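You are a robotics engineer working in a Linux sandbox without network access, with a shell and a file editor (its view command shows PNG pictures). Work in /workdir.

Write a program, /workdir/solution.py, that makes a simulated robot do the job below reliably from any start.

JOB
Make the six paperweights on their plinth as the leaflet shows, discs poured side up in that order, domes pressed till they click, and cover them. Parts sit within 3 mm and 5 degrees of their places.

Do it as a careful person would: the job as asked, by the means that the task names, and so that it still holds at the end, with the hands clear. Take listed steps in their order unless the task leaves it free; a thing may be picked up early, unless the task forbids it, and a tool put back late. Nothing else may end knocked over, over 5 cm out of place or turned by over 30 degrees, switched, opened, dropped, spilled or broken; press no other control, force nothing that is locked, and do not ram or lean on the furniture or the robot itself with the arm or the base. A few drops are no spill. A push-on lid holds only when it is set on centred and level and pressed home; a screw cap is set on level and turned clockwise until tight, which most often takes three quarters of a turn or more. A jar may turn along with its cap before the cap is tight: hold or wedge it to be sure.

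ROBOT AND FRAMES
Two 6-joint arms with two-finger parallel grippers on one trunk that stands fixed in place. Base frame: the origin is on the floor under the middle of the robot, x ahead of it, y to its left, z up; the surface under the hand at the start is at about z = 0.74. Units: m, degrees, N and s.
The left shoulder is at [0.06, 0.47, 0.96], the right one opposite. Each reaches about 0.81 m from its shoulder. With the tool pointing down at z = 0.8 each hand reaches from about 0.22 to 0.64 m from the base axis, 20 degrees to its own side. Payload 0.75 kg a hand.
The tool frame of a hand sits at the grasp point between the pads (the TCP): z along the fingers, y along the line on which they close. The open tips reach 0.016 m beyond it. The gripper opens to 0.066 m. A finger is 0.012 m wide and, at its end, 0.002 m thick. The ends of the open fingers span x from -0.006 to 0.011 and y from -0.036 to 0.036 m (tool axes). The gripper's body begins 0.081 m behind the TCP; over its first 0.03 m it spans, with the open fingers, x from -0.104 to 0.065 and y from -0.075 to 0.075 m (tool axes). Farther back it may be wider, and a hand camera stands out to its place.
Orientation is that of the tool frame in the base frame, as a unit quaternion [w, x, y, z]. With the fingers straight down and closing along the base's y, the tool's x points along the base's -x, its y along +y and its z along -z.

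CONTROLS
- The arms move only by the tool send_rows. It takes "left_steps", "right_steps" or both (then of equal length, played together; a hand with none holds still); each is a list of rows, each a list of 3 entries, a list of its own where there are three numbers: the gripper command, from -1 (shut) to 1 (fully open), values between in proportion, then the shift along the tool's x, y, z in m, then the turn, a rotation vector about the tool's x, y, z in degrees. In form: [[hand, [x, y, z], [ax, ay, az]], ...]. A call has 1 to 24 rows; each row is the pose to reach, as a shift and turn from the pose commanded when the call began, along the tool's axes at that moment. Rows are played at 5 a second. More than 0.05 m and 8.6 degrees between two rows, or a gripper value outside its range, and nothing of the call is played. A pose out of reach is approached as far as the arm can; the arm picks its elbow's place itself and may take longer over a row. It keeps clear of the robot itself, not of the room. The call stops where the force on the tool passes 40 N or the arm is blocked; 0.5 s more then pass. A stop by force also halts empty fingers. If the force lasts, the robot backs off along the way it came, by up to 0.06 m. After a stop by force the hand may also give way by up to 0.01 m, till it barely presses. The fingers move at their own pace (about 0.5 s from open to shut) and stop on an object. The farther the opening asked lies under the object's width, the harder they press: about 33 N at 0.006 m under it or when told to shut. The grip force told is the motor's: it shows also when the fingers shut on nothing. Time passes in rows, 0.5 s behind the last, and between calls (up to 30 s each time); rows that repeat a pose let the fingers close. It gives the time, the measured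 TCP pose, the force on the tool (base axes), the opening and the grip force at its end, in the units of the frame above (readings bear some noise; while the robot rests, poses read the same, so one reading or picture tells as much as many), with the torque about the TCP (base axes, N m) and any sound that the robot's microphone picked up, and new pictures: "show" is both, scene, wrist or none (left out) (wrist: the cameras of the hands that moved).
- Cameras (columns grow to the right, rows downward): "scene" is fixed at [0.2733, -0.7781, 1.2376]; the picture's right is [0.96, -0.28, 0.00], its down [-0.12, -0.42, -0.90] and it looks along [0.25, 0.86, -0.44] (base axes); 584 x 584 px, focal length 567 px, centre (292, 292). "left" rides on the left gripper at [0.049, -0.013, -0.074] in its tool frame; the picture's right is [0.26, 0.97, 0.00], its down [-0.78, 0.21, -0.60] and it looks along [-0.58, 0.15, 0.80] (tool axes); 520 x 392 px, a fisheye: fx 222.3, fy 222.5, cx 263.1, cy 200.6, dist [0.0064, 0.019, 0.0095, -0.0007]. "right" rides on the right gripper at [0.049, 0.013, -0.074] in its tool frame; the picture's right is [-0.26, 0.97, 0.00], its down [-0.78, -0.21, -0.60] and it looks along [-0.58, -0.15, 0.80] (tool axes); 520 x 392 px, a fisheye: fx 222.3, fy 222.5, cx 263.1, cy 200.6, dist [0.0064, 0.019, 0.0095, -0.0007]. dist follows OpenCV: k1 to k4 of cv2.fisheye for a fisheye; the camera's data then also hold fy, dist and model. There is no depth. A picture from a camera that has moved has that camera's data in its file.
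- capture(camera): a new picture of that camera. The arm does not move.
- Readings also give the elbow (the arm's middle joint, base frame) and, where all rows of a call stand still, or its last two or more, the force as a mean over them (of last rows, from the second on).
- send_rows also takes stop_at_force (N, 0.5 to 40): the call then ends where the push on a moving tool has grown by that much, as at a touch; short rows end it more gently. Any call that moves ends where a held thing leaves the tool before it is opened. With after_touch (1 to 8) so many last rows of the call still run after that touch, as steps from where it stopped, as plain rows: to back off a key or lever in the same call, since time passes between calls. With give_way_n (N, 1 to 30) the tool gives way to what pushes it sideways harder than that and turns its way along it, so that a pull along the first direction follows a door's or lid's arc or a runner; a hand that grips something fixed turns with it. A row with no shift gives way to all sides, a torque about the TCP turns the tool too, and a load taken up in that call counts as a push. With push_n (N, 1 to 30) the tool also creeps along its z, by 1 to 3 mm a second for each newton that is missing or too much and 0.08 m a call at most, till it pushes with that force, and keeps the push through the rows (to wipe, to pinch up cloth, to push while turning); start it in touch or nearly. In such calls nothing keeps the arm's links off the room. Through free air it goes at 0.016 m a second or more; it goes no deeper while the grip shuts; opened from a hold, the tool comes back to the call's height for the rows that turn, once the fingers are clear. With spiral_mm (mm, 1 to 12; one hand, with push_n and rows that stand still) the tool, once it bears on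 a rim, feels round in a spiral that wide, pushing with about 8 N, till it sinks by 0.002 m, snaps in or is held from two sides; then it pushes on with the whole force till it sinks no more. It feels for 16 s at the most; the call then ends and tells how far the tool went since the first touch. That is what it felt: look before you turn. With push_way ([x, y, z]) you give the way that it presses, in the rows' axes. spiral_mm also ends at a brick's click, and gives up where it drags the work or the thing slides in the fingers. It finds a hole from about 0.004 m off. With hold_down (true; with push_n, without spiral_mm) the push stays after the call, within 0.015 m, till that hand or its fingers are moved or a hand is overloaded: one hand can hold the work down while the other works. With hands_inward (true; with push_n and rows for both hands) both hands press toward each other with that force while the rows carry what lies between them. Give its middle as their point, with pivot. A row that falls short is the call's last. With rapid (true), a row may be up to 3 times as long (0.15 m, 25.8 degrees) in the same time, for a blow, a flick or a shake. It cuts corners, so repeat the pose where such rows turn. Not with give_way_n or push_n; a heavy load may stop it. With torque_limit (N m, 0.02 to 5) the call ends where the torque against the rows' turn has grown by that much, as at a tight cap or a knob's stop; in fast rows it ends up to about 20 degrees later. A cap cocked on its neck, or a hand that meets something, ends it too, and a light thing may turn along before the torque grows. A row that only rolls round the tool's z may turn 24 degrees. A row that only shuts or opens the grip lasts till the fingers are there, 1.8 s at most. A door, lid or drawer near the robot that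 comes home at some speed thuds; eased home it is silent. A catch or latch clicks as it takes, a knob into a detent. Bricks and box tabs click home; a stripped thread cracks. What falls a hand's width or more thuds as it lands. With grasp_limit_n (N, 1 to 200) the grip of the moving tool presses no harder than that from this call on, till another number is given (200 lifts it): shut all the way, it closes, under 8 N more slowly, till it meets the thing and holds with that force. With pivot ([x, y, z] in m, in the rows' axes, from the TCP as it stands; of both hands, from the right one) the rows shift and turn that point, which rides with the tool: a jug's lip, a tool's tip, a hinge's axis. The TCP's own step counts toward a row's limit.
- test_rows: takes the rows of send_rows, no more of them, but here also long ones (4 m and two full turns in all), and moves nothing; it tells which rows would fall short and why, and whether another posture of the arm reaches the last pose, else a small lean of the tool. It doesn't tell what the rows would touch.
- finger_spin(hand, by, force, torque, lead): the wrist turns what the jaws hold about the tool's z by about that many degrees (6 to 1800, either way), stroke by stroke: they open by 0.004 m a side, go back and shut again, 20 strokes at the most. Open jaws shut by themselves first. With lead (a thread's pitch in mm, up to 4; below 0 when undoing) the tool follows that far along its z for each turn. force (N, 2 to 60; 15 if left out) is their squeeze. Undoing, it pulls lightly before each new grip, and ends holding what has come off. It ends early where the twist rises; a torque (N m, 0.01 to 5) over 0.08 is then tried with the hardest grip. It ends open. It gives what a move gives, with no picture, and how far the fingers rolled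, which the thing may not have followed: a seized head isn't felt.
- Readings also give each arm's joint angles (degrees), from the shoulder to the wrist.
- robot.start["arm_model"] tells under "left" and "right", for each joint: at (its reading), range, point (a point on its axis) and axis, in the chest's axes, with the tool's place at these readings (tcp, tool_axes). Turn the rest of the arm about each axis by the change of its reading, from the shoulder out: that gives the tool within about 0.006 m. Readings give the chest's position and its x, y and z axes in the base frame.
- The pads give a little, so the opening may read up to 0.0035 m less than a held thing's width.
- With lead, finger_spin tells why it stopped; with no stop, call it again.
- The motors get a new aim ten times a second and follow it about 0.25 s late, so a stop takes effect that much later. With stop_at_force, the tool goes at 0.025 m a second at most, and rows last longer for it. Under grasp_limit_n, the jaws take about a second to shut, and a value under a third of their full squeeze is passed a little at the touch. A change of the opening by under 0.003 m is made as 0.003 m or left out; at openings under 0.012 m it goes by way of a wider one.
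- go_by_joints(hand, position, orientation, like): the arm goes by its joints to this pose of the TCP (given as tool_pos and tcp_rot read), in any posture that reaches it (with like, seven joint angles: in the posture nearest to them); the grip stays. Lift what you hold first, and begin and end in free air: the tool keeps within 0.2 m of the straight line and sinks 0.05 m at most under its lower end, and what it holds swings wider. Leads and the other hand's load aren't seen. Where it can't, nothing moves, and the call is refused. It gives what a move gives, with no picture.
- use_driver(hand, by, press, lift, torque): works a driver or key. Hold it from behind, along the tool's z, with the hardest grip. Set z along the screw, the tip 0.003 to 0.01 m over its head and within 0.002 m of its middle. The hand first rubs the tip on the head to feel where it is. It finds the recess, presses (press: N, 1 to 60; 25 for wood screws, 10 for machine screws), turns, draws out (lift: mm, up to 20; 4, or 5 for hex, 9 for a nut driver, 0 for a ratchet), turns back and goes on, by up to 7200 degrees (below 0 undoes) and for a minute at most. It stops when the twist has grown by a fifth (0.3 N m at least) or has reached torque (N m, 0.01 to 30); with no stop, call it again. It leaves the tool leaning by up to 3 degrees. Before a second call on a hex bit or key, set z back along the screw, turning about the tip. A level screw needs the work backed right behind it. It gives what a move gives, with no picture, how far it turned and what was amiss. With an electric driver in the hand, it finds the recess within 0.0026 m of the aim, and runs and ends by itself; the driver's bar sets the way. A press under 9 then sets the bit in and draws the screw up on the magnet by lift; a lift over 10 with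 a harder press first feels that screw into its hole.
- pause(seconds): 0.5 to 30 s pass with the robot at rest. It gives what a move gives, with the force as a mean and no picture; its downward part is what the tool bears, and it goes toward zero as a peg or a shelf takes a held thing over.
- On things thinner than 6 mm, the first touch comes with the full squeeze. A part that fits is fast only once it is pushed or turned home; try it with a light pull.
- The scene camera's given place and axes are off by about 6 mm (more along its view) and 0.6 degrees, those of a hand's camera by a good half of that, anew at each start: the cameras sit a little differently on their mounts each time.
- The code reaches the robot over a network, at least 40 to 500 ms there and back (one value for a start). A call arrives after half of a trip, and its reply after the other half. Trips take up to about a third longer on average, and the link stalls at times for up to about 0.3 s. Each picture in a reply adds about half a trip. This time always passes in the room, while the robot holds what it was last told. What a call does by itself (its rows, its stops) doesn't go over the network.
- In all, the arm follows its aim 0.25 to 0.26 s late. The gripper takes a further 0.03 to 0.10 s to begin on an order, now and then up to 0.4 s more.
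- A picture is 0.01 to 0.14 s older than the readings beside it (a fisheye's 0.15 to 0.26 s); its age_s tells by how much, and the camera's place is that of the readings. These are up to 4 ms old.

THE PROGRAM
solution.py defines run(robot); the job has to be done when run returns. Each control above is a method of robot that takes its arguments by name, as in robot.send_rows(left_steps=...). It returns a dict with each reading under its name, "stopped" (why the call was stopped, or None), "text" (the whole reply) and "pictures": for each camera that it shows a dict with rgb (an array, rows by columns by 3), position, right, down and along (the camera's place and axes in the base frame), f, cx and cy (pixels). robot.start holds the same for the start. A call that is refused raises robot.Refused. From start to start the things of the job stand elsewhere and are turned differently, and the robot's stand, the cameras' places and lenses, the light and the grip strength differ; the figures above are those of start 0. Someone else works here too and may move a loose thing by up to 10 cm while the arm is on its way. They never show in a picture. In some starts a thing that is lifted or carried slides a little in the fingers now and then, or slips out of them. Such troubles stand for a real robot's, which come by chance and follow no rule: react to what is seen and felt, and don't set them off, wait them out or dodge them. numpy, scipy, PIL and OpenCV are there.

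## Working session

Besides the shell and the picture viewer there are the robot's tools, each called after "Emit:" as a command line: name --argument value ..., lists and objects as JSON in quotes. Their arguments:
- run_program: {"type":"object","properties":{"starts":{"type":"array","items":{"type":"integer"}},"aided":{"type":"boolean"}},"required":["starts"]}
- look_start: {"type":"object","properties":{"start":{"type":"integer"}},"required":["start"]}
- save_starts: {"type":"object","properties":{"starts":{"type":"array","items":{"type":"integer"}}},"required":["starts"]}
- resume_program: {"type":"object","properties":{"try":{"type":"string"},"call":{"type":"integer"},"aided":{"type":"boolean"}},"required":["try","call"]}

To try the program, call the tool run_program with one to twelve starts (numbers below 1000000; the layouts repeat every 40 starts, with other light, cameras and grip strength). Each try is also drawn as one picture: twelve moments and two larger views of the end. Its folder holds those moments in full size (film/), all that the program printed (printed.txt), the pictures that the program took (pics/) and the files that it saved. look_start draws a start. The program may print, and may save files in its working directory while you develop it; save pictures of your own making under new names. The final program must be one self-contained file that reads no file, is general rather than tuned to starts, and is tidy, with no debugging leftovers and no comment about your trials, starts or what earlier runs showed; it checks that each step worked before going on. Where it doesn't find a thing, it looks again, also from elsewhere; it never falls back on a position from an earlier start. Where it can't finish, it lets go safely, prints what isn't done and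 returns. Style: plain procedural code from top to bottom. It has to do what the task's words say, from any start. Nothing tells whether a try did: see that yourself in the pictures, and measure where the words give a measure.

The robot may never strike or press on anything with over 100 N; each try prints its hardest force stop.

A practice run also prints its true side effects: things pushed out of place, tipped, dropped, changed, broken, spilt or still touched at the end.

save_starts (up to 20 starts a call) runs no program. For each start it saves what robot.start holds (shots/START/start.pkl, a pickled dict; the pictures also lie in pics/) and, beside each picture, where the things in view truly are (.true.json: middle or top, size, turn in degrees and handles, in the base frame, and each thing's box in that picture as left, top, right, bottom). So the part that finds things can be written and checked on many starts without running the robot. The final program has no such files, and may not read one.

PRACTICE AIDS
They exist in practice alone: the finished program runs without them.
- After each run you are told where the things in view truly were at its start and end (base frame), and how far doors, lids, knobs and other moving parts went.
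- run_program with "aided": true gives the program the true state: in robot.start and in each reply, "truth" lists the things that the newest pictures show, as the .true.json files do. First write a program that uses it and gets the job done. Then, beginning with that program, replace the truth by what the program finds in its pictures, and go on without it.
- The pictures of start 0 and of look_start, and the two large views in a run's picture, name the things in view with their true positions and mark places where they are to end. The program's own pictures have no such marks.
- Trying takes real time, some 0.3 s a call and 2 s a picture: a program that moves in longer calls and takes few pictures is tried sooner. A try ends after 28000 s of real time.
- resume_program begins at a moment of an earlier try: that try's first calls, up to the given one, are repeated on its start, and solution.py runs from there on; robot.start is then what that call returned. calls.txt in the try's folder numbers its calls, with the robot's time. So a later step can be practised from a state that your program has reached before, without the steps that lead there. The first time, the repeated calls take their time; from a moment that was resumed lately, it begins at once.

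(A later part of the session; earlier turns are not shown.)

```bash
cd /workdir && cat src/i_cover.py src/j_run.py; cat dev/lib.py dev/dbg.py dev/res.py dev/sh.py dev/lg.sh dev/sum.sh dev/discs.py dev/build.py
```

```text
# ---------------------------------------------------------------- step 5: the cover

def fit_walls(view, pos, rot, spread, tries=12000):
    """Fit the cover's upper edges, from the middle of its knob's underside. They show as faint steps in tint and shade."""
    edges = np.vstack([box_edges(COVER_HALF, COVER_HEIGHT - KNOB_Z, (70, 48)),
                       box_edges(COVER_HALF - COVER_WALL, COVER_HEIGHT - COVER_WALL - KNOB_Z, (24, 16))])
    image = np.dstack([70 * warmth(view['image']), 40 * np.log(view['image'].mean(2) + 8)]).astype(np.float32)
    return fit_edges(view, lambda *_: edges, pos, rot, spread, image, faint=0.6, tries=tries)


def measure_cover(robot, arm, pos, yaws):
    """Look down on the standing cover, and fit its knob and then its walls, trying each of the yaws."""
    view = look_at(robot, arm, pos, 0.16, lean=3.0, ahead=11.0)
    knob = measure_part(view, 'knob', pos, np.eye(3), 3 * MM * unit(pos - view['pos']))
    for tilt, tries in ((1.5, 6000), (8, 40000)):
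        fits = [fit_walls(view, knob['pos'], yawed(yaw), spread_of([tilt, tilt, 4], [0.5, 0.5, 0.5]), tries) for yaw in yaws]
        walls = max(fits, key=lambda fit: fit['quality'] * (fit['count'] > 50))
        if walls['quality'] > 0.45:
            break
    note('cover', knob['name'], knob['quality'], knob['pos'] / MM, knob.get('tone'), yaw_of(walls['rot']), tilt_of(walls['rot']), walls['count'], [f['quality'] for f in fits])  #DBG
    keep('fit', fits=[walls, knob])  #DBG
    if not is_clear(knob) or walls['quality'] < 0.4:
        raise Setback('the cover is not where it was seen')
    return dict(knob, pos=(knob['pos'] + walls['pos']) / 2, rot=walls['rot'], walls=walls['quality']), view


def sight_cover(robot, arm, reply):
    """Measure how the cover hangs in the fingers. Gives the picture."""
    view = view_of(robot, arm, reply)
    pos, rot = view['tool_pos'], view['tool_rot']
    knob = fit_part(view, 'knob', *held_pose(arm), spread_of([0, 0, 0], [1.5, 0.6, 1.5], rot), masked=False)
    walls = fit_walls(view, knob['pos'], knob['rot'], spread_of([0.7, 1.5, 1.0], [0.3, 0.3, 0.3], rot))
    if walls['quality'] < 0.45:
        walls = fit_walls(view, knob['pos'], knob['rot'], spread_of([3, 7, 5], [0.3, 0.3, 0.3], rot), tries=40000)
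    note('   hangs', knob['quality'], walls['quality'], walls['count'], rot.T @ (knob['pos'] - pos) / MM, np.degrees(turn_of(knob['rot'].T @ walls['rot'])))  #DBG
    DBG['cover'] = [walls, knob]  #DBG
    keep('fit', fits=DBG['cover'])  #DBG
    arm['held'].update(pos=rot.T @ (knob['pos'] - pos), rot=rot.T @ (walls if walls['quality'] > 0.4 else knob)['rot'])
    return view


def holding_pose(arm, pos, rot):
    """The tool's pose that puts what it holds at a pose."""
    axes = rot @ arm['held']['rot'].T
    return pos - axes @ arm['held']['pos'], axes


def cover_seat(arm, yaw):
    """The pose that the cover has on the plinth's ledge, in the turn nearer to a yaw."""
    pos, rot = arm['plinth']
    return pos + (KNOB_Z - LEDGE_DEPTH) * rot[:, 2], facing(rot, yaw)


def is_over_plate(arm, pos, rot, height):
    """Whether the cover's walls go round the plate, with no corner more than a height over the ledge."""
    seat, axes = cover_seat(arm, yaw_of(rot))
    corners = np.array([np.r_[(COVER_HALF - COVER_WALL) * (x, y), -KNOB_Z] for x in (-1, 1) for y in (-1, 1)])
    feet = (corners @ rot.T + pos - seat) @ axes
    note('   misfit', axes.T @ (pos - seat) / MM, np.degrees(turn_of(axes.T @ rot)), (PLATE_HALF - np.abs(feet[:, :2])).max() / MM, (feet[:, 2] + KNOB_Z) / MM)  #DBG
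    return (PLATE_HALF - np.abs(feet[:, :2])).max() < 1.5 * MM and feet[:, 2].max() + KNOB_Z < height


def is_covered(view, arm, job, cover):
    """Whether a picture shows the standing cover down on the ledge. It counts as level unless a tilt fits better."""
    refit_plinth(view, arm, job['made'])
    keep('fit', fits=[DBG['plinth']])  #DBG
    level = fit_walls(view, *cover_seat(arm, yaw_of(cover['rot'])), spread_of([0.2, 0.2, 0.6], [1.2, 1.2, 0.5]))
    note('level', level['quality'], cover['walls'])  #DBG
    return is_over_plate(arm, cover['pos'], (level if level['quality'] > cover['walls'] - 0.04 else cover)['rot'], 3.5 * MM)


def draw_cover_nearer(robot, arm, job):
    """Set the cover down a little nearer, where the hand can take it with less lean."""
    pos, rot = held_pose(arm)
    job['last seen'] = pos - 0.042 * unit(np.array([1.0, 0, 0]) + 0.5 * outward(arm, pos))
    move(robot, arm, [holding_pose(arm, place + 0.008 * UP, rot) for place in (pos, job['last seen'])], stride=0.012)
    ease(robot, arm, arm['held']['pos'], job['last seen'] - 2 * MM * UP, push=-COVER_WEIGHT * UP)
    let_go(robot, arm)


def set_cover_aside(robot, arm, job):
    """Take the cover back to where it stood, and let go of it there."""
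    pos, rot = held_pose(arm)
    home, axes = job['cover stood']
    high = PLATE_Z + KNOB_Z + 0.046
    axes = facing(axes, yaw_of(rot) + bearing(arm, home) - bearing(arm, pos))
    move(robot, arm, [holding_pose(arm, at_height(pos, high), rot), holding_pose(arm, at_height(home, high), axes),
                      holding_pose(arm, home + 0.008 * UP, axes)], stride=0.02)
    ease(robot, arm, arm['held']['pos'], home - 2 * MM * UP, push=-COVER_WEIGHT * UP)
    job['last seen'] = home
    let_go(robot, arm)


def carry_cover(robot, arm, job):
    """Lift the cover, draw it in, and take it over the plinth, keeping it level."""
    pos, rot = held_pose(arm)
    seat, axes = cover_seat(arm, yaw_of(rot) + bearing(arm, arm['plinth'][0]) - bearing(arm, pos))
    if flat_distance(pos, seat) < 8 * MM and abs(yaw_of(rot.T @ axes)) < 4:
        return
    high, rot = seat[2] + 0.056, levelling(rot[:, 2]) @ rot
    inside = at_height(pos, high) - max(0.0, flat_distance(pos, arm['base']) - 0.6) * outward(arm, pos)
    lifted, tool = holding_pose(arm, at_height(pos, high if flat_distance(pos, seat) < 0.3 else min(high, pos[2] + 0.018)), rot)
    move(robot, arm, [(within_reach(arm, lifted, tool), tool), holding_pose(arm, inside, rot)], stride=0.015)
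    sight_cover_seat(robot, arm, job, move(robot, arm, [holding_pose(arm, at_height(seat, high), axes)], look=True, stride=0.02))


def sight_cover_seat(robot, arm, job, reply):
    """Measure the held cover and the plinth under it in one picture. Gives the cover's seat."""
    refit_plinth(sight_cover(robot, arm, reply), arm, job['made'])
    keep('fit', fits=DBG['cover'] + [DBG['plinth']])  #DBG
    return cover_seat(arm, yaw_of(held_pose(arm)[1]))


def lower_cover(robot, arm, job):
    """Line the cover up just over the plate and lower it; slide it to and fro if a wall comes to rest on the plate."""
    seat, axes = cover_seat(arm, yaw_of(held_pose(arm)[1]))
    for _ in range(4):
        for _ in range(4):
            reply = move(robot, arm, [holding_pose(arm, seat + (LEDGE_DEPTH + 8 * MM) * UP, axes)], look=True, stride=0.008)
            seat, axes = sight_cover_seat(robot, arm, job, reply)
            twist = np.degrees(turn_of(axes.T @ held_pose(arm)[1]))
            note('twist', twist, (held_pose(arm)[0] - seat) @ yawed(bearing(arm, seat)) / MM)  #DBG
            if abs(twist[2]) < 0.35 and np.hypot(*twist[:2]) < 1.0 and flat_distance(held_pose(arm)[0], seat) < 4 * MM:
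                break
        foot = arm['held']['pos'] - KNOB_Z * arm['held']['rot'][:, 2]
        settle(robot, arm, foot, seat - KNOB_Z * axes[:, 2] + (LEDGE_DEPTH + 4.5 * MM) * UP, (0.9, 0.6, 2.0))
        way, beyond = outward(arm, seat), 0.7 * MM
        for _ in range(3):
            to = seat - KNOB_Z * axes[:, 2] + (LEDGE_DEPTH - 5 * MM) * UP - beyond * way
            seat, axes = sight_cover_seat(robot, arm, job, ease(robot, arm, foot, to, look=True, push=0 * UP))
            pos, rot = held_pose(arm)
            beyond = np.clip((pos - KNOB_Z * rot[:, 2] - seat + KNOB_Z * axes[:, 2]) @ way, -2 * MM, 2 * MM)
            if is_over_plate(arm, pos, rot, LEDGE_DEPTH - 1.5 * MM):
                ease(robot, arm, foot, seat - KNOB_Z * axes[:, 2] - 2 * MM * UP - 0.7 * MM * way, push=-COVER_WEIGHT * UP)
                note('down', (held_pose(arm)[0] - seat) / MM)  #DBG
                return


def add_cover(robot, arm, job):
    """Set the cover on the plinth's ledge, and take it up again as long as it does not sit there."""
    job['mistaken'], job['in the way'], trouble, cover, drawn = [], [], None, None, False
    for _ in range(8):
        note('===== cover')  #DBG
        try:
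            if isinstance(trouble, PlinthMoved):
                follow_plinth(robot, arm, job)
            trouble = None
            if not arm['held']:
                if cover is None:
                    knob = find_part(robot, arm, job, 'knob', 'knob')
                    job['mistaken'].append(knob['pos'])
                    cover = measure_cover(robot, arm, knob['pos'], range(0, 180, 10))[0]
                    job['mistaken'].pop()
                knob, rot, cover = dict(cover, rot=np.eye(3)), cover['rot'], None
                take(robot, arm, job, knob, 0)
                arm['held']['rot'] = tool_pose(arm)[1].T @ rot
                if 'cover stood' not in job or flat_distance(held_pose(arm)[0], arm['plinth'][0]) > 0.25:
                    job['cover stood'] = held_pose(arm)
                if attitude(arm, *tool_pose(arm))[1] > 25 and not drawn:
                    draw_cover_nearer(robot, arm, job)
                    drawn = True
                    continue
                sight_cover(robot, arm, dict(pictures={}))
            carry_cover(robot, arm, job)
            lower_cover(robot, arm, job)
            job['last seen'], rot = held_pose(arm)
            let_go(robot, arm)
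            cover, view = measure_cover(robot, arm, job['last seen'], [yaw_of(rot)])
            if is_covered(view, arm, job, cover):
                return
        except Setback as setback:
            note('SETBACK', setback)  #DBG
            trouble = setback
            if isinstance(setback, Slipped):
                job['last seen'] = tool_pose(arm)[0]
    raise Failed('the cover does not sit on the plinth')


# ---------------------------------------------------------------- the job

def persist(step, *arguments):
    """Do a step, and do it anew after a setback."""
    for _ in range(3):
        try:
            return step(*arguments)
        except Setback as setback:
            note('SETBACK', setback)  #DBG
            trouble = setback
    raise Failed(str(trouble))


def withdraw(robot, arm, job):
    """Set down what the hand still holds, and take the hand clear of the work."""
    if arm['held'] and arm['held']['kind'] == 'knob':
        set_cover_aside(robot, arm, job)
    elif arm['held']:
        put_aside(robot, arm, job)
    park(robot, arm)


def run(robot):
    arms = {name: make_arm(robot.start, name) for name in ('left', 'right')}
    for name, arm in arms.items():
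        arm['first_view'] = make_view(arm, robot.start['pictures'][name])
    job = dict(arms=arms, stand=0, made={}, feet={})
    parts = [(kind, colour) for kind in ('setting', 'disc', 'dome') for colour in PLACES]
    try:
        persist(bring_plinth, robot, job)
        for kind, colour in parts:
            arm = arms['right' if kind == 'disc' else 'left']
            add_part(robot, arm, job, kind, colour)
            if all(kind in job['made'].get(other, []) for other in PLACES):
                persist(park, robot, arm)
        keep('state', job=job, kind='cover', colour='', call=DBG['call'])  #DBG
        add_cover(robot, arms['right'], job)
    except (Failed, robot.Refused) as reason:
        missing = [f'{colour} {kind}' for kind, colour in parts if kind not in job['made'].get(colour, [])]
        print(f'Stopped: {reason}. Not done: {", ".join(missing + ["cover"])}.')
    for arm in arms.values():
        try:
            persist(withdraw, robot, arm, job)
        except (Failed, robot.Refused) as reason:
            print(f'The {arm["name"]} hand is not clear: {reason}.')
# offline loader: the program's sources as one namespace, and helpers to look at fits
import glob,pickle,json,sys,os,time
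for _f in sorted(glob.glob('/workdir/src/*.py')): exec(compile(open(_f).read(),_f,'exec'))
np.set_printoptions(precision=2,suppress=True,linewidth=200)
def old_run(name):
    return pickle.load(open(f'/workdir/runs/{name}/log.pkl','rb'))
def overlay(view,fits,S=3,box=None,text='',size=None):
    im=np.clip(view['image'],0,255).astype(np.uint8)
    px=[project(view,f['edges'][:,:3]@f['rot'].T+f['pos']) for f in fits if f and 'edges' in f]
    if box is None: box=(0,0,520,392)
    elif np.isscalar(box):
        c=((px[0].max(0)+px[0].min(0))/2).astype(int) if px else (260,196)
        x0=int(np.clip(c[0]-box,0,520-2*box)); y0=int(np.clip(c[1]-box,0,392-2*box)); box=(x0,y0,x0+2*box,y0+2*box)
    x0,y0,x1,y1=box
    im=cv2.resize(im[y0:y1,x0:x1],None,fx=S,fy=S,interpolation=cv2.INTER_CUBIC)
    for p,col in zip(px,[(255,0,0),(0,200,0),(0,80,255),(255,0,255),(0,255,255),(255,255,0)]*5):
        for u in (p-[x0,y0]+0.5)*S: cv2.circle(im,(int(u[0]),int(u[1])),1,col,-1)
    im=im[::-1,::-1].copy(); cv2.putText(im,str(text),(3,14),0,0.5,(0,255,255),1); return im
def sheet(ims,nc,out='/workdir/v/a.png'):
    h=max(i.shape[0] for i in ims); w=max(i.shape[1] for i in ims)
    ims=[np.pad(i,((0,h-i.shape[0]),(0,w-i.shape[1]),(0,0))) for i in ims]
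    while len(ims)%nc: ims.append(ims[0]*0)
    cv2.imwrite(out,np.vstack([np.hstack(ims[i:i+nc]) for i in range(0,len(ims),nc)])[:,:,::-1])
def note(*a): print(*a)
def keep(*a,**k): pass
def load_run(name):
    d=glob.glob(f'/workdir/runs/{name}*')[0]; V={}; K=[]
    with open(d+'/views.pkl','rb') as f:
        while True:
            try: e=pickle.load(f)
            except Exception: break
            if 'tag' in e: K.append(e)
            else: V[e['n']]=e
    return V,K
def get_view(e):
    v=make_view(e['arm'],dict(e['picture'],rgb=cv2.imdecode(e['picture']['rgb'],1))); v['truth']=e['truth']; v['arm']=e['arm']; return v
DBG={}
def sub(f,a,b):
    f='/workdir/src/'+f if not f.startswith('/') else f
    f=glob.glob(f+'*')[0]; s=open(f).read(); assert a in s,(f,a); open(f,'w').write(s.replace(a,b))

import pickle, os, time
np.set_printoptions(precision=2, suppress=True, linewidth=220)
DBG = dict(log=open('log.txt', 'w'), views=open('views.pkl', 'wb'), n=0, call=0, truth=[], tag='')
def fmt(x):
    if isinstance(x, (float, np.floating)): return '%.3g' % x if abs(x) < 1 else '%.1f' % x
    if isinstance(x, (tuple, list)): return '(' + ' '.join(fmt(y) for y in x) + ')'
    if isinstance(x, np.ndarray) and x.ndim == 1: return '[' + ' '.join('%.2f' % y if abs(y) < 10 else '%.1f' % y for y in x) + ']'
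    return str(x)
def note(*a): print('c%d v%d' % (DBG['call'], DBG['n'] - 1), *[fmt(x) for x in a], file=DBG['log'], flush=True)
def trace(arm, reply):
    DBG['call'] += 1
    DBG['truth'] = reply.get('truth', DBG['truth'])
    extra = [l for l in reply['text'].split('\n') if not l.strip().startswith(('left', 'right', 'chest', 'clock', 'stops so far')) and l.strip() and 'picture' not in l and len(l) < 300]
    if reply['stopped'] or extra: note('REPLY', reply['stopped'], extra, reply[arm['name'] + '_contact_force'])
def keep_view(arm, view, picture, reply):
    if DBG.get('last') is picture: DBG['n'] -= 1
    DBG['last'] = picture
    light = {k: v for k, v in arm.items() if k not in ('first_view', 'sightings')}
    pic = dict(picture, rgb=cv2.imencode('.png', picture['rgb'])[1])
    pickle.dump(dict(n=DBG['n'], call=DBG['call'], arm=light, picture=pic, truth=reply.get('truth'), clock=reply.get('clock')), DBG['views']); DBG['views'].flush()
    DBG['n'] += 1
def keep(tag, **things):
    pickle.dump(dict(tag=tag, n=DBG['n'] - 1, **things), DBG['views']); DBG['views'].flush()
def resume(robot,name,call):
    with open('/workdir/runs/%s/views.pkl'%name,'rb') as f:
        while True:
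            e=pickle.load(f)
            if e.get('tag')=='state' and e['call']==call: break
    DBG['call']=call; job=e['job']
    if 'arms' not in job: job['arms']=e['arms']
    for a in job['arms'].values(): read_arm(a,robot.start); a.setdefault('clicked',False)
    if 'feet' not in job: job['feet']={c:at_height(m['setting'],0) for c,m in job['made'].items()}; job['made']={c:list(m) for c,m in job['made'].items()}
    return job
# sh.py run half nc n1 n2 ... : sheet of views with their fits
exec(open('/workdir/dev/lib.py').read())
V,K=load_run(sys.argv[1]); half=int(sys.argv[2]); ims=[]
for n in map(int,sys.argv[4:]):
    fits=[]
    for k in K:
        if k['n']==n and k['tag'] in('gap','placed','hover','fit'): fits=k.get('fits') or [k['fit']]
    ims.append(overlay(get_view(V[n]),fits,S=max(1,round(170/half)) if half else 1,box=half or None,text=n))
sheet(ims,int(sys.argv[3]))
#!/bin/bash
# lg.sh run [from-pattern] : short log
f=$(ls -d /workdir/runs/$1*|head -1)/log.txt
grep -v "miss\|  held\|  plinth\|survey\|  foot\|gap \|grasp\|shut\|REPLY None (stops so far" $f | sed 's/(the readings are.*pose//; s/-\?[0-9.]*e-1[0-9]/0/' | cut -c1-${W:-150} | sed -n "/${2:-.}/,\$p"
#!/bin/bash
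# sum.sh run : setbacks and oddities
for d in /workdir/runs/$1*; do echo "== $d"; grep "SETBACK\|SLIP\|placed False\|DRIFT\|nudge\|closer\|REPLY [^N]" $d/log.txt | sed 's/(the readings are.*pose//; s/-\?[0-9.]*e-[01][0-9]/0/g' | cut -c1-${W:-170}; done
# discs.py run : crops of every placed disc (and the last view)
exec(open('/workdir/dev/lib.py').read())
ims=[]
for d in sorted(x for p in sys.argv[1:] for x in glob.glob('/workdir/runs/'+p+'*')):
    name=os.path.basename(d); V,K=load_run(name+'/'[:0]) if False else (None,None)
    V={};K=[]
    with open(d+'/views.pkl','rb') as f:
        while True:
            try: e=pickle.load(f)
            except Exception: break
            if 'tag' in e: K.append(e)
            else: V[e['n']]=e
    row=[]
    for k in K:
        if k['tag']=='placed' and k['fits'][0]['kind']=='disc':
            v=get_view(V[k['n']]); c=project(v,k['fits'][0]['pos']).astype(int); x,y=np.clip(c[0],50,470),np.clip(c[1],50,342)
            row.append(overlay(v,[],S=1,box=(x-50,y-50,x+50,y+50),text=name[-3:]+' %d'%k['n']))
    row=row[-6:]; ims+=row+[np.zeros((100,100,3),np.uint8)]*(6-len(row))
sheet(ims,12)
# build.py [final | extra files...]: src/*.py -> solution.py
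import sys,glob,re
src=''.join(open(f).read() for f in sorted(glob.glob('/workdir/src/*.py')))
if sys.argv[1:]==['final']:
    src=''.join(l for l in src.splitlines(True) if '#DBG' not in l)
else:
    src+=open('/workdir/dev/dbg.py').read()+''.join(open(f).read() for f in sys.argv[1:])
src=re.sub(r'\n{4,}','\n\n\n',src).rstrip()+'\n'
compile(src,'solution.py','exec'); open('/workdir/solution.py','w').write(src); print(src.count('\n'),'lines')
```

```bash
cd /workdir; W=220 bash dev/lg.sh 039_start54 | sed -n '/c19[0-9] /,/c27[0-9] /p' | head -90
```

```text
c191 v76 stroke 1 along -0.987 off 1.0 depth 3.9 tilt 9.5
c194 v77 placed True disc orange orange (0.838 44 [-0.02 0.01 -0.05] 1.21e-06) (0.867 44 [-0.12 -0.44 0.88] 1.3)
c194 v77 ===== disc teal
c197 v80 hover teal 0.463 50 [2.53 -7.20 -5.96] [709.0 -401.4 750.8] tilt 0.722 (0 20.0)
c198 v81 hover teal 0.428 50 [1.20 -0.44 -0.66] [710.2 -401.8 750.2] tilt 0.113 (0 22.0)
c198 v81 SETBACK the disc is not where it was seen
c198 v81 ===== disc teal
c200 v83 hover teal 0.455 50 [0.14 -4.21 -2.69] [791.3 -456.3 750.5] tilt 12.7 (0 48.0)
c201 v84 hover teal 0.491 50 [-2.54 1.54 -0.89] [788.8 -454.8 749.6] tilt 9.3 (8.9 46.3)
c208 v84 SETBACK the disc was not gripped
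c208 v84 ===== disc teal
c210 v86 hover teal 0.47 50 [1.29 3.51 -0.05] [794.2 -452.4 753.3] tilt 23.6 (0 48.0)
c211 v87 hover teal 0.466 50 [-3.68 -5.13 0.78] [790.5 -457.5 754.1] tilt 23.2 (-9.9 51.9)
c212 v88 hover teal 0.513 50 [-1.87 0.23 -0.26] [788.7 -457.3 753.8] tilt 21.4 (35.3 47.2)
c213 v89 hover teal 0.475 50 [-0.98 1.11 1.27] [787.7 -456.2 755.1] tilt 22.3 (11.2 46.6)
c220 v89 SETBACK the disc was not gripped
c220 v89 ===== disc teal
c222 v91 closer teal [802.3 -454.9 741.1] 0.521 9.0
c222 v91 SETBACK a disc is out of reach
c222 v91 ===== disc teal
c224 v93 closer teal [740.2 -502.5 744.0] 0.513 13.7
c225 v94 hover teal 0.529 50 [8.79 -0.36 -8.13] [749.0 -502.8 735.9] tilt 20.4 (0 30.0)
c226 v95 hover teal 0.494 50 [3.55 -0.48 -2.54] [752.5 -503.3 733.3] tilt 18.7 (-24.9 33.8)
c233 v95 SETBACK the fingers do not get down beside the disc
c233 v95 ===== disc teal
c235 v97 hover blue 0.476 50 [0.22 -10.8 -3.59] [734.4 -512.6 751.1] tilt 20.2 (0 28.0)
c235 v97 SETBACK the disc is not where it was seen
c235 v97 ===== disc teal
c237 v99 hover teal 0.426 50 [0.39 -2.77 -6.49] [735.2 -504.5 747.0] tilt 19.1 (15.1 28.9)
c237 v99 SETBACK the disc is not where it was seen
c237 v99 ===== disc teal
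c239 v101 closer teal [792.7 -462.2 747.9] 0.506 17.5
c240 v102 hover teal 0.546 50 [5.04 0.84 -4.44] [797.8 -461.4 743.5] tilt 27.9 (31.5 48.1)
c240 v102 SETBACK a disc is out of reach
c240 v102 ===== disc teal
c242 v104 closer teal [716.7 -402.8 744.8] 0.484 0.122
c243 v105 hover teal 0.439 50 [0.93 0.99 -3.72] [717.6 -401.8 741.1] tilt 0.434 (0 24.0)
c251 v105 SETBACK the disc was not gripped
c251 v105 ===== disc teal
c253 v107 closer teal [711.6 -403.0 749.0] 0.491 17.5
c254 v108 hover teal 0.469 50 [0.07 1.13 -5.45] [711.6 -401.8 743.6] tilt 15.7 (-17.6 21.8)
c255 v109 hover teal 0.445 50 [-4.80 8.55 1.23] [706.8 -393.3 744.8] tilt 22.2 (-45.4 23.0)
c256 v110 hover teal 0.406 50 [1.17 -1.31 1.86] [708.0 -394.6 746.7] tilt 14.1 (-30.3 22.4)
c256 v110 SETBACK the disc is not where it was seen
c256 v110 ===== disc teal
c258 v112 closer teal [690.1 -408.7 750.5] 0.458 9.7
c259 v113 hover teal 0.431 50 [10.5 -3.17 -21.7] [700.6 -411.8 728.8] tilt 18.1 (15.0 15.4)
c260 v114 hover teal 0.392 50 [0.53 0.89 -2.62] [701.1 -410.9 726.2] tilt 0.213 (33.9 17.8)
c260 v114 SETBACK the disc is not where it was seen
c260 v114 ===== disc teal
c264 v118 closer teal [685.9 -404.8 753.0] 0.393 0.0596
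c267 v121 hover teal 0.741 50 [-2.05 0.43 4.78] [433.0 -276.6 754.4] tilt 0.494 (14.9 -0)
c272 v122 start 10.0 (-0.152 8.7) [2.32 0.47 14.0]
```

```bash
cd /workdir && python3 dev/discs.py 039 && ls runs | tail -30 && cat runs/039_start54*/printed.txt; ls runs/039_start54*
```

```text
033_start18
033_start19
033_start4
033_start45
033_start46
033_start47
034_start45
035_start45
036_start45
037_start11
038_start15
038_start18
038_start40
038_start41
038_start42
038_start43
038_start45
038_start47
039_start44
039_start48
039_start49
039_start50
039_start51
039_start52
039_start53
039_start54
039_start55
039_start56
039_start57
039_start58
calls.txt
film
film.png
log.txt
pics
printed.txt
solution.py
views.pkl
```

View /workdir/v/a.png

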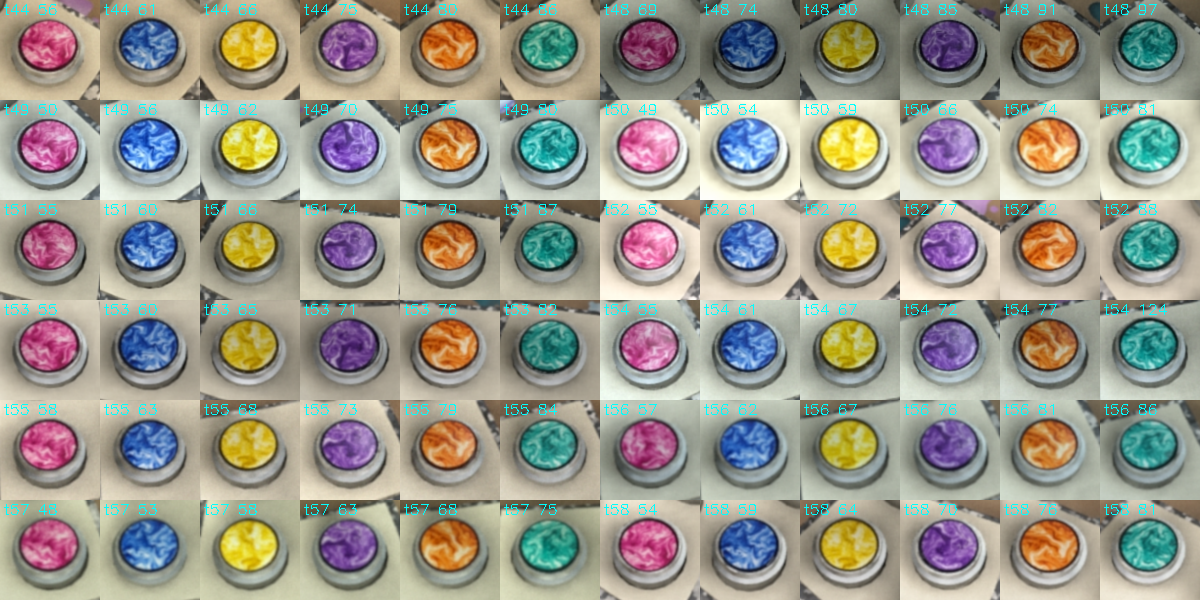

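```bash
cd /workdir && python3 dev/sh.py 039_start54 0 3 78 79 80 84 104 120; grep "survey" runs/039_start54*/log.txt | grep "teal (" | cut -c1-700
```

```text
c195 v78 survey teal ((yellow [660.2 -177.3 746.2] 0.703) (yellow [423.9 -160.7 750.8] 0.387) (yellow [477.9 -150.4 746.8] 0.435) (yellow [483.2 -216.9 757.3] 0.315) (yellow [491.9 -277.3 747.7] 0.348) (teal [702.5 -391.3 753.4] 0.637) (teal [676.0 -399.0 753.5] 0.655) (yellow [400.0 -105.5 757.5] 0.493) (yellow [512.1 -129.0 754.0] 0.284) (yellow [559.4 -378.4 758.0] 0.458) (yellow [572.6 -300.1 753.2] 0.395) (yellow [550.5 -123.9 752.2] 0.481))
c196 v79 survey teal ((yellow [631.8 -156.8 743.5] 0.713) (teal [706.5 -394.2 756.8] 0.578) (teal [687.8 -401.5 751.7] 0.5) (teal [714.7 -462.7 751.9] 0.525) (blue [676.3 -429.5 754.6] 0.443) (yellow [515.3 -128.8 750.5] 0.338) (yellow [647.8 -138.1 753.0] 0.325) (orange [540.5 -473.7 752.9] 0.325) (yellow [537.8 -308.6 754.7] 0.288))
c199 v82 survey teal ((teal [857.7 -422.7 747.7] 0.533) (teal [835.2 -402.2 751.8] 0.603) (teal [894.2 -409.0 756.8] 0.544) (teal [720.9 -413.9 755.1] 0.445) (purple [774.7 -515.7 754.4] 0.529) (teal [742.3 -497.6 745.4] 0.522) (teal [877.5 -455.4 751.8] 0.499) (teal [791.2 -452.1 753.2] 0.577) (pink [933.6 -533.2 751.7] 0.606) (purple [911.1 -459.2 752.1] 0.565) (purple [944.6 -465.9 750.9] 0.572) (yellow [663.4 -235.3 752.2] 0.289) (purple [718.0 -560.4 752.3] 0.62) (teal [691.4 -407.9 751.3] 0.551) (purple [882.1 -523.0 753.8] 0.551))
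c209 v85 survey teal ((teal [955.6 -446.5 750.7] 0.565) (teal [899.2 -412.5 753.5] 0.537) (teal [840.1 -407.0 749.1] 0.541) (purple [985.0 -520.8 753.5] 0.548) (purple [837.3 -527.4 751.4] 0.524) (purple [882.8 -527.1 753.7] 0.531) (teal [712.9 -407.4 759.3] 0.425) (teal [849.4 -429.0 756.3] 0.502) (teal [739.0 -498.9 749.9] 0.477) (teal [792.9 -455.9 753.3] 0.584) (purple [775.8 -516.6 754.2] 0.485) (purple [839.5 -563.8 755.6] 0.45) (purple [811.9 -562.8 749.5] 0.482) (purple [720.6 -563.7 751.1] 0.556) (pink [928.8 -537.4 753.3] 0.498) (purple [850.9 -492.9 755.8] 0.506) (purple [913.4 -462.7 753.1] 0.602) (teal [828.9 -464.1 752.2] 0.582))
c221 v90 survey teal ((teal [897.0 -413.1 754.6] 0.545) (teal [838.3 -406.8 749.7] 0.538) (teal [954.1 -447.5 751.6] 0.597) (purple [835.9 -527.1 752.1] 0.518) (purple [883.1 -526.9 752.9] 0.549) (purple [983.4 -520.9 754.2] 0.53) (teal [853.8 -425.4 751.9] 0.495) (teal [724.3 -418.8 751.2] 0.498) (pink [927.3 -536.8 755.1] 0.535) (purple [720.9 -563.8 751.3] 0.474) (teal [744.5 -500.0 742.8] 0.483) (purple [812.1 -523.9 753.8] 0.455) (teal [792.6 -456.0 752.8] 0.536) (purple [851.7 -492.6 754.3] 0.492) (purple [908.4 -463.4 753.7] 0.548))
c223 v92 survey teal ((teal [953.4 -446.8 751.3] 0.627) (teal [896.5 -412.2 753.4] 0.551) (teal [837.8 -407.0 749.3] 0.517) (purple [837.2 -527.5 749.9] 0.541) (teal [711.9 -407.3 757.6] 0.462) (teal [858.5 -425.4 747.2] 0.475) (teal [1011.5 -440.4 754.3] 0.643) (purple [882.2 -526.5 752.2] 0.553) (purple [984.0 -521.0 751.9] 0.527) (teal [741.6 -498.4 746.9] 0.52) (purple [809.3 -561.7 750.1] 0.5) (purple [773.9 -515.5 758.2] 0.479) (pink [922.9 -534.5 756.6] 0.555) (purple [812.4 -523.8 751.7] 0.442) (purple [791.7 -634.2 756.5] 0.501) (purple [720.5 -563.2 750.4] 0.503))
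c234 v96 survey teal ((teal [826.9 -410.2 752.4] 0.49) (purple [837.0 -530.8 749.7] 0.561) (purple [883.2 -530.0 752.0] 0.58) (teal [734.2 -501.8 754.7] 0.59) (purple [771.9 -523.2 757.5] 0.503) (teal [719.8 -422.4 755.8] 0.537) (purple [842.0 -568.6 751.9] 0.421) (teal [788.8 -459.7 755.6] 0.533) (purple [808.0 -564.9 752.6] 0.496) (purple [721.0 -569.0 749.0] 0.482) (purple [791.2 -640.7 756.6] 0.461) (purple [848.6 -496.2 755.7] 0.518) (pink [918.1 -561.3 750.4] 0.577) (blue [754.6 -679.2 750.3] 0.555))
c236 v98 survey teal ((teal [951.2 -450.1 753.6] 0.665) (purple [837.1 -530.4 749.8] 0.557) (purple [883.5 -530.3 752.3] 0.569) (teal [722.6 -421.2 751.7] 0.477) (purple [839.9 -568.7 753.8] 0.448) (teal [789.4 -459.2 755.4] 0.506) (purple [805.5 -564.4 755.5] 0.524) (teal [734.8 -501.7 753.5] 0.567) (purple [721.1 -569.3 749.2] 0.467) (purple [774.9 -522.9 754.3] 0.449) (purple [910.1 -465.9 752.3] 0.552) (purple [851.2 -497.1 752.2] 0.559) (orange [920.8 -560.2 753.4] 0.574) (purple [765.9 -619.2 757.7] 0.47))
c238 v100 survey teal ((teal [954.8 -449.3 751.1] 0.696) (purple [836.9 -530.5 750.6] 0.543) (teal [722.1 -421.7 752.6] 0.483) (purple [806.0 -564.1 755.5] 0.52) (purple [882.3 -529.2 753.3] 0.585) (purple [840.2 -568.1 754.2] 0.428) (purple [778.4 -520.3 751.4] 0.485) (teal [791.8 -458.4 752.1] 0.52) (teal [736.1 -501.5 752.3] 0.554) (purple [933.3 -516.6 754.0] 0.481) (purple [720.6 -568.3 750.8] 0.439) (purple [859.7 -563.6 755.6] 0.57) (purple [754.7 -679.9 749.3] 0.482) (orange [918.5 -561.1 751.1] 0.579))
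c241 v103 survey teal ((teal [950.1 -447.9 752.4] 0.555) (teal [897.7 -413.1 753.0] 0.54) (teal [840.1 -406.7 747.5] 0.527) (purple [882.7 -530.5 752.4] 0.457) (purple [835.8 -527.6 751.4] 0.516) (purple [792.2 -636.0 756.7] 0.497) (purple [723.3 -566.4 748.6] 0.411) (teal [849.9 -427.5 754.4] 0.505) (teal [713.1 -407.6 755.8] 0.527) (teal [742.3 -499.0 746.2] 0.515) (purple [839.9 -564.6 753.9] 0.437) (purple [810.1 -562.5 750.2] 0.496) (purple [906.9 -463.1 754.2] 0.531) (purple [987.9 -521.1 751.0] 0.555) (purple [816.7 -527.6 751.2] 0.458) (teal [791.0 -456.5 754.1] 0.524) (teal [1015.7 -441.0 752.8] 0.673) (purple [775.0 -520.0 754.2] 0.494))
c252 v106 survey teal ((teal [890.7 -408.8 757.3] 0.557) (teal [837.0 -402.4 749.0] 0.593) (teal [853.6 -423.0 750.4] 0.532) (teal [712.6 -403.3 752.9] 0.557) (teal [789.0 -451.9 753.8] 0.579) (purple [777.8 -519.2 749.6] 0.445) (purple [808.4 -519.4 754.7] 0.52) (teal [736.4 -495.6 749.9] 0.511) (purple [718.1 -562.0 750.1] 0.558) (teal [872.5 -455.4 756.2] 0.557) (purple [911.2 -460.0 751.1] 0.597) (teal [692.8 -408.5 748.6] 0.489) (teal [821.9 -459.6 755.5] 0.532) (pink [938.9 -535.7 749.0] 0.607))
c257 v111 survey teal ((teal [894.8 -408.2 755.6] 0.54) (teal [836.1 -401.7 750.9] 0.601) (teal [854.2 -422.5 750.3] 0.515) (teal [714.6 -402.6 750.9] 0.538) (purple [772.7 -512.3 755.3] 0.469) (teal [790.8 -451.9 752.8] 0.557) (teal [740.2 -495.9 750.2] 0.637) (purple [717.1 -559.9 753.0] 0.62) (teal [689.0 -408.1 756.1] 0.519) (purple [850.5 -488.9 754.6] 0.511) (teal [871.1 -454.5 755.7] 0.412) (purple [940.2 -506.0 754.6] 0.48) (pink [928.6 -532.5 754.1] 0.598))
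c261 v115 survey teal ((teal [892.2 -409.5 757.1] 0.578) (teal [837.2 -402.9 749.3] 0.589) (teal [853.9 -423.5 750.2] 0.508) (purple [881.7 -526.7 753.6] 0.499) (teal [711.3 -403.9 755.6] 0.567) (teal [788.7 -452.4 755.2] 0.599) (purple [771.5 -512.7 756.1] 0.481) (teal [876.4 -455.6 753.9] 0.546) (purple [717.1 -561.3 752.0] 0.562) (teal [737.4 -496.5 749.1] 0.511) (pink [929.7 -531.9 753.8] 0.66) (purple [906.6 -459.9 754.1] 0.53) (purple [835.3 -526.3 750.9] 0.504) (purple [849.5 -489.9 754.8] 0.491))
c262 v116 survey teal ((yellow [658.0 -178.3 748.1] 0.716) (yellow [424.9 -163.0 755.0] 0.354) (yellow [477.9 -151.3 746.7] 0.434) (yellow [485.6 -214.8 752.4] 0.3) (teal [709.5 -402.3 753.1] 0.597) (yellow [494.0 -278.0 752.1] 0.36) (teal [676.8 -402.2 750.8] 0.498) (yellow [560.1 -379.8 754.5] 0.461) (yellow [512.6 -129.2 751.5] 0.303))
c263 v117 survey teal ((yellow [630.4 -161.0 747.5] 0.769) (teal [709.1 -395.0 753.9] 0.56) (teal [688.2 -401.8 751.2] 0.525) (teal [713.7 -463.0 752.8] 0.526) (yellow [518.9 -129.7 753.8] 0.295) (blue [676.8 -429.7 754.8] 0.427) (yellow [540.2 -472.7 753.4] 0.3) (yellow [568.7 -385.0 750.4] 0.362) (yellow [647.2 -114.0 751.4] 0.3) (yellow [648.8 -145.2 754.1] 0.263))
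c265 v119 survey teal ((yellow [493.7 -277.4 751.4] 0.41) (teal [708.0 -413.7 754.0] 0.571) (yellow [484.0 -222.9 753.0] 0.41) (teal [671.2 -415.7 752.9] 0.484) (yellow [458.3 -233.9 754.7] 0.278) (teal [703.7 -473.7 751.6] 0.541) (yellow [533.6 -482.0 750.7] 0.274) (blue [666.1 -438.4 756.6] 0.447))
c266 v120 survey teal ((teal [435.1 -277.1 749.6] 0.825) (yellow [475.5 -158.9 751.4] 0.38) (yellow [553.4 -97.0 751.6] 0.372) (yellow [549.5 -383.7 751.9] 0.503) (yellow [421.2 -163.3 750.9] 0.361) (yellow [579.1 -123.4 753.7] 0.312) (yellow [420.4 -322.8 751.7] 0.267) (yellow [395.8 -133.0 751.8] 0.452) (yellow [507.8 -128.8 750.1] 0.355) (yellow [535.0 -120.4 750.8] 0.454) (yellow [454.9 -226.8 753.8] 0.313) (yellow [513.5 -217.9 756.0] 0.305) (yellow [428.9 -223.2 749.4] 0.31) (yellow [405.1 -206.3 753.7] 0.304) (yellow [391.3 -152.1 753.0] 0.297) (yellow [481.8 -212.6 755.6] 0.288))
```

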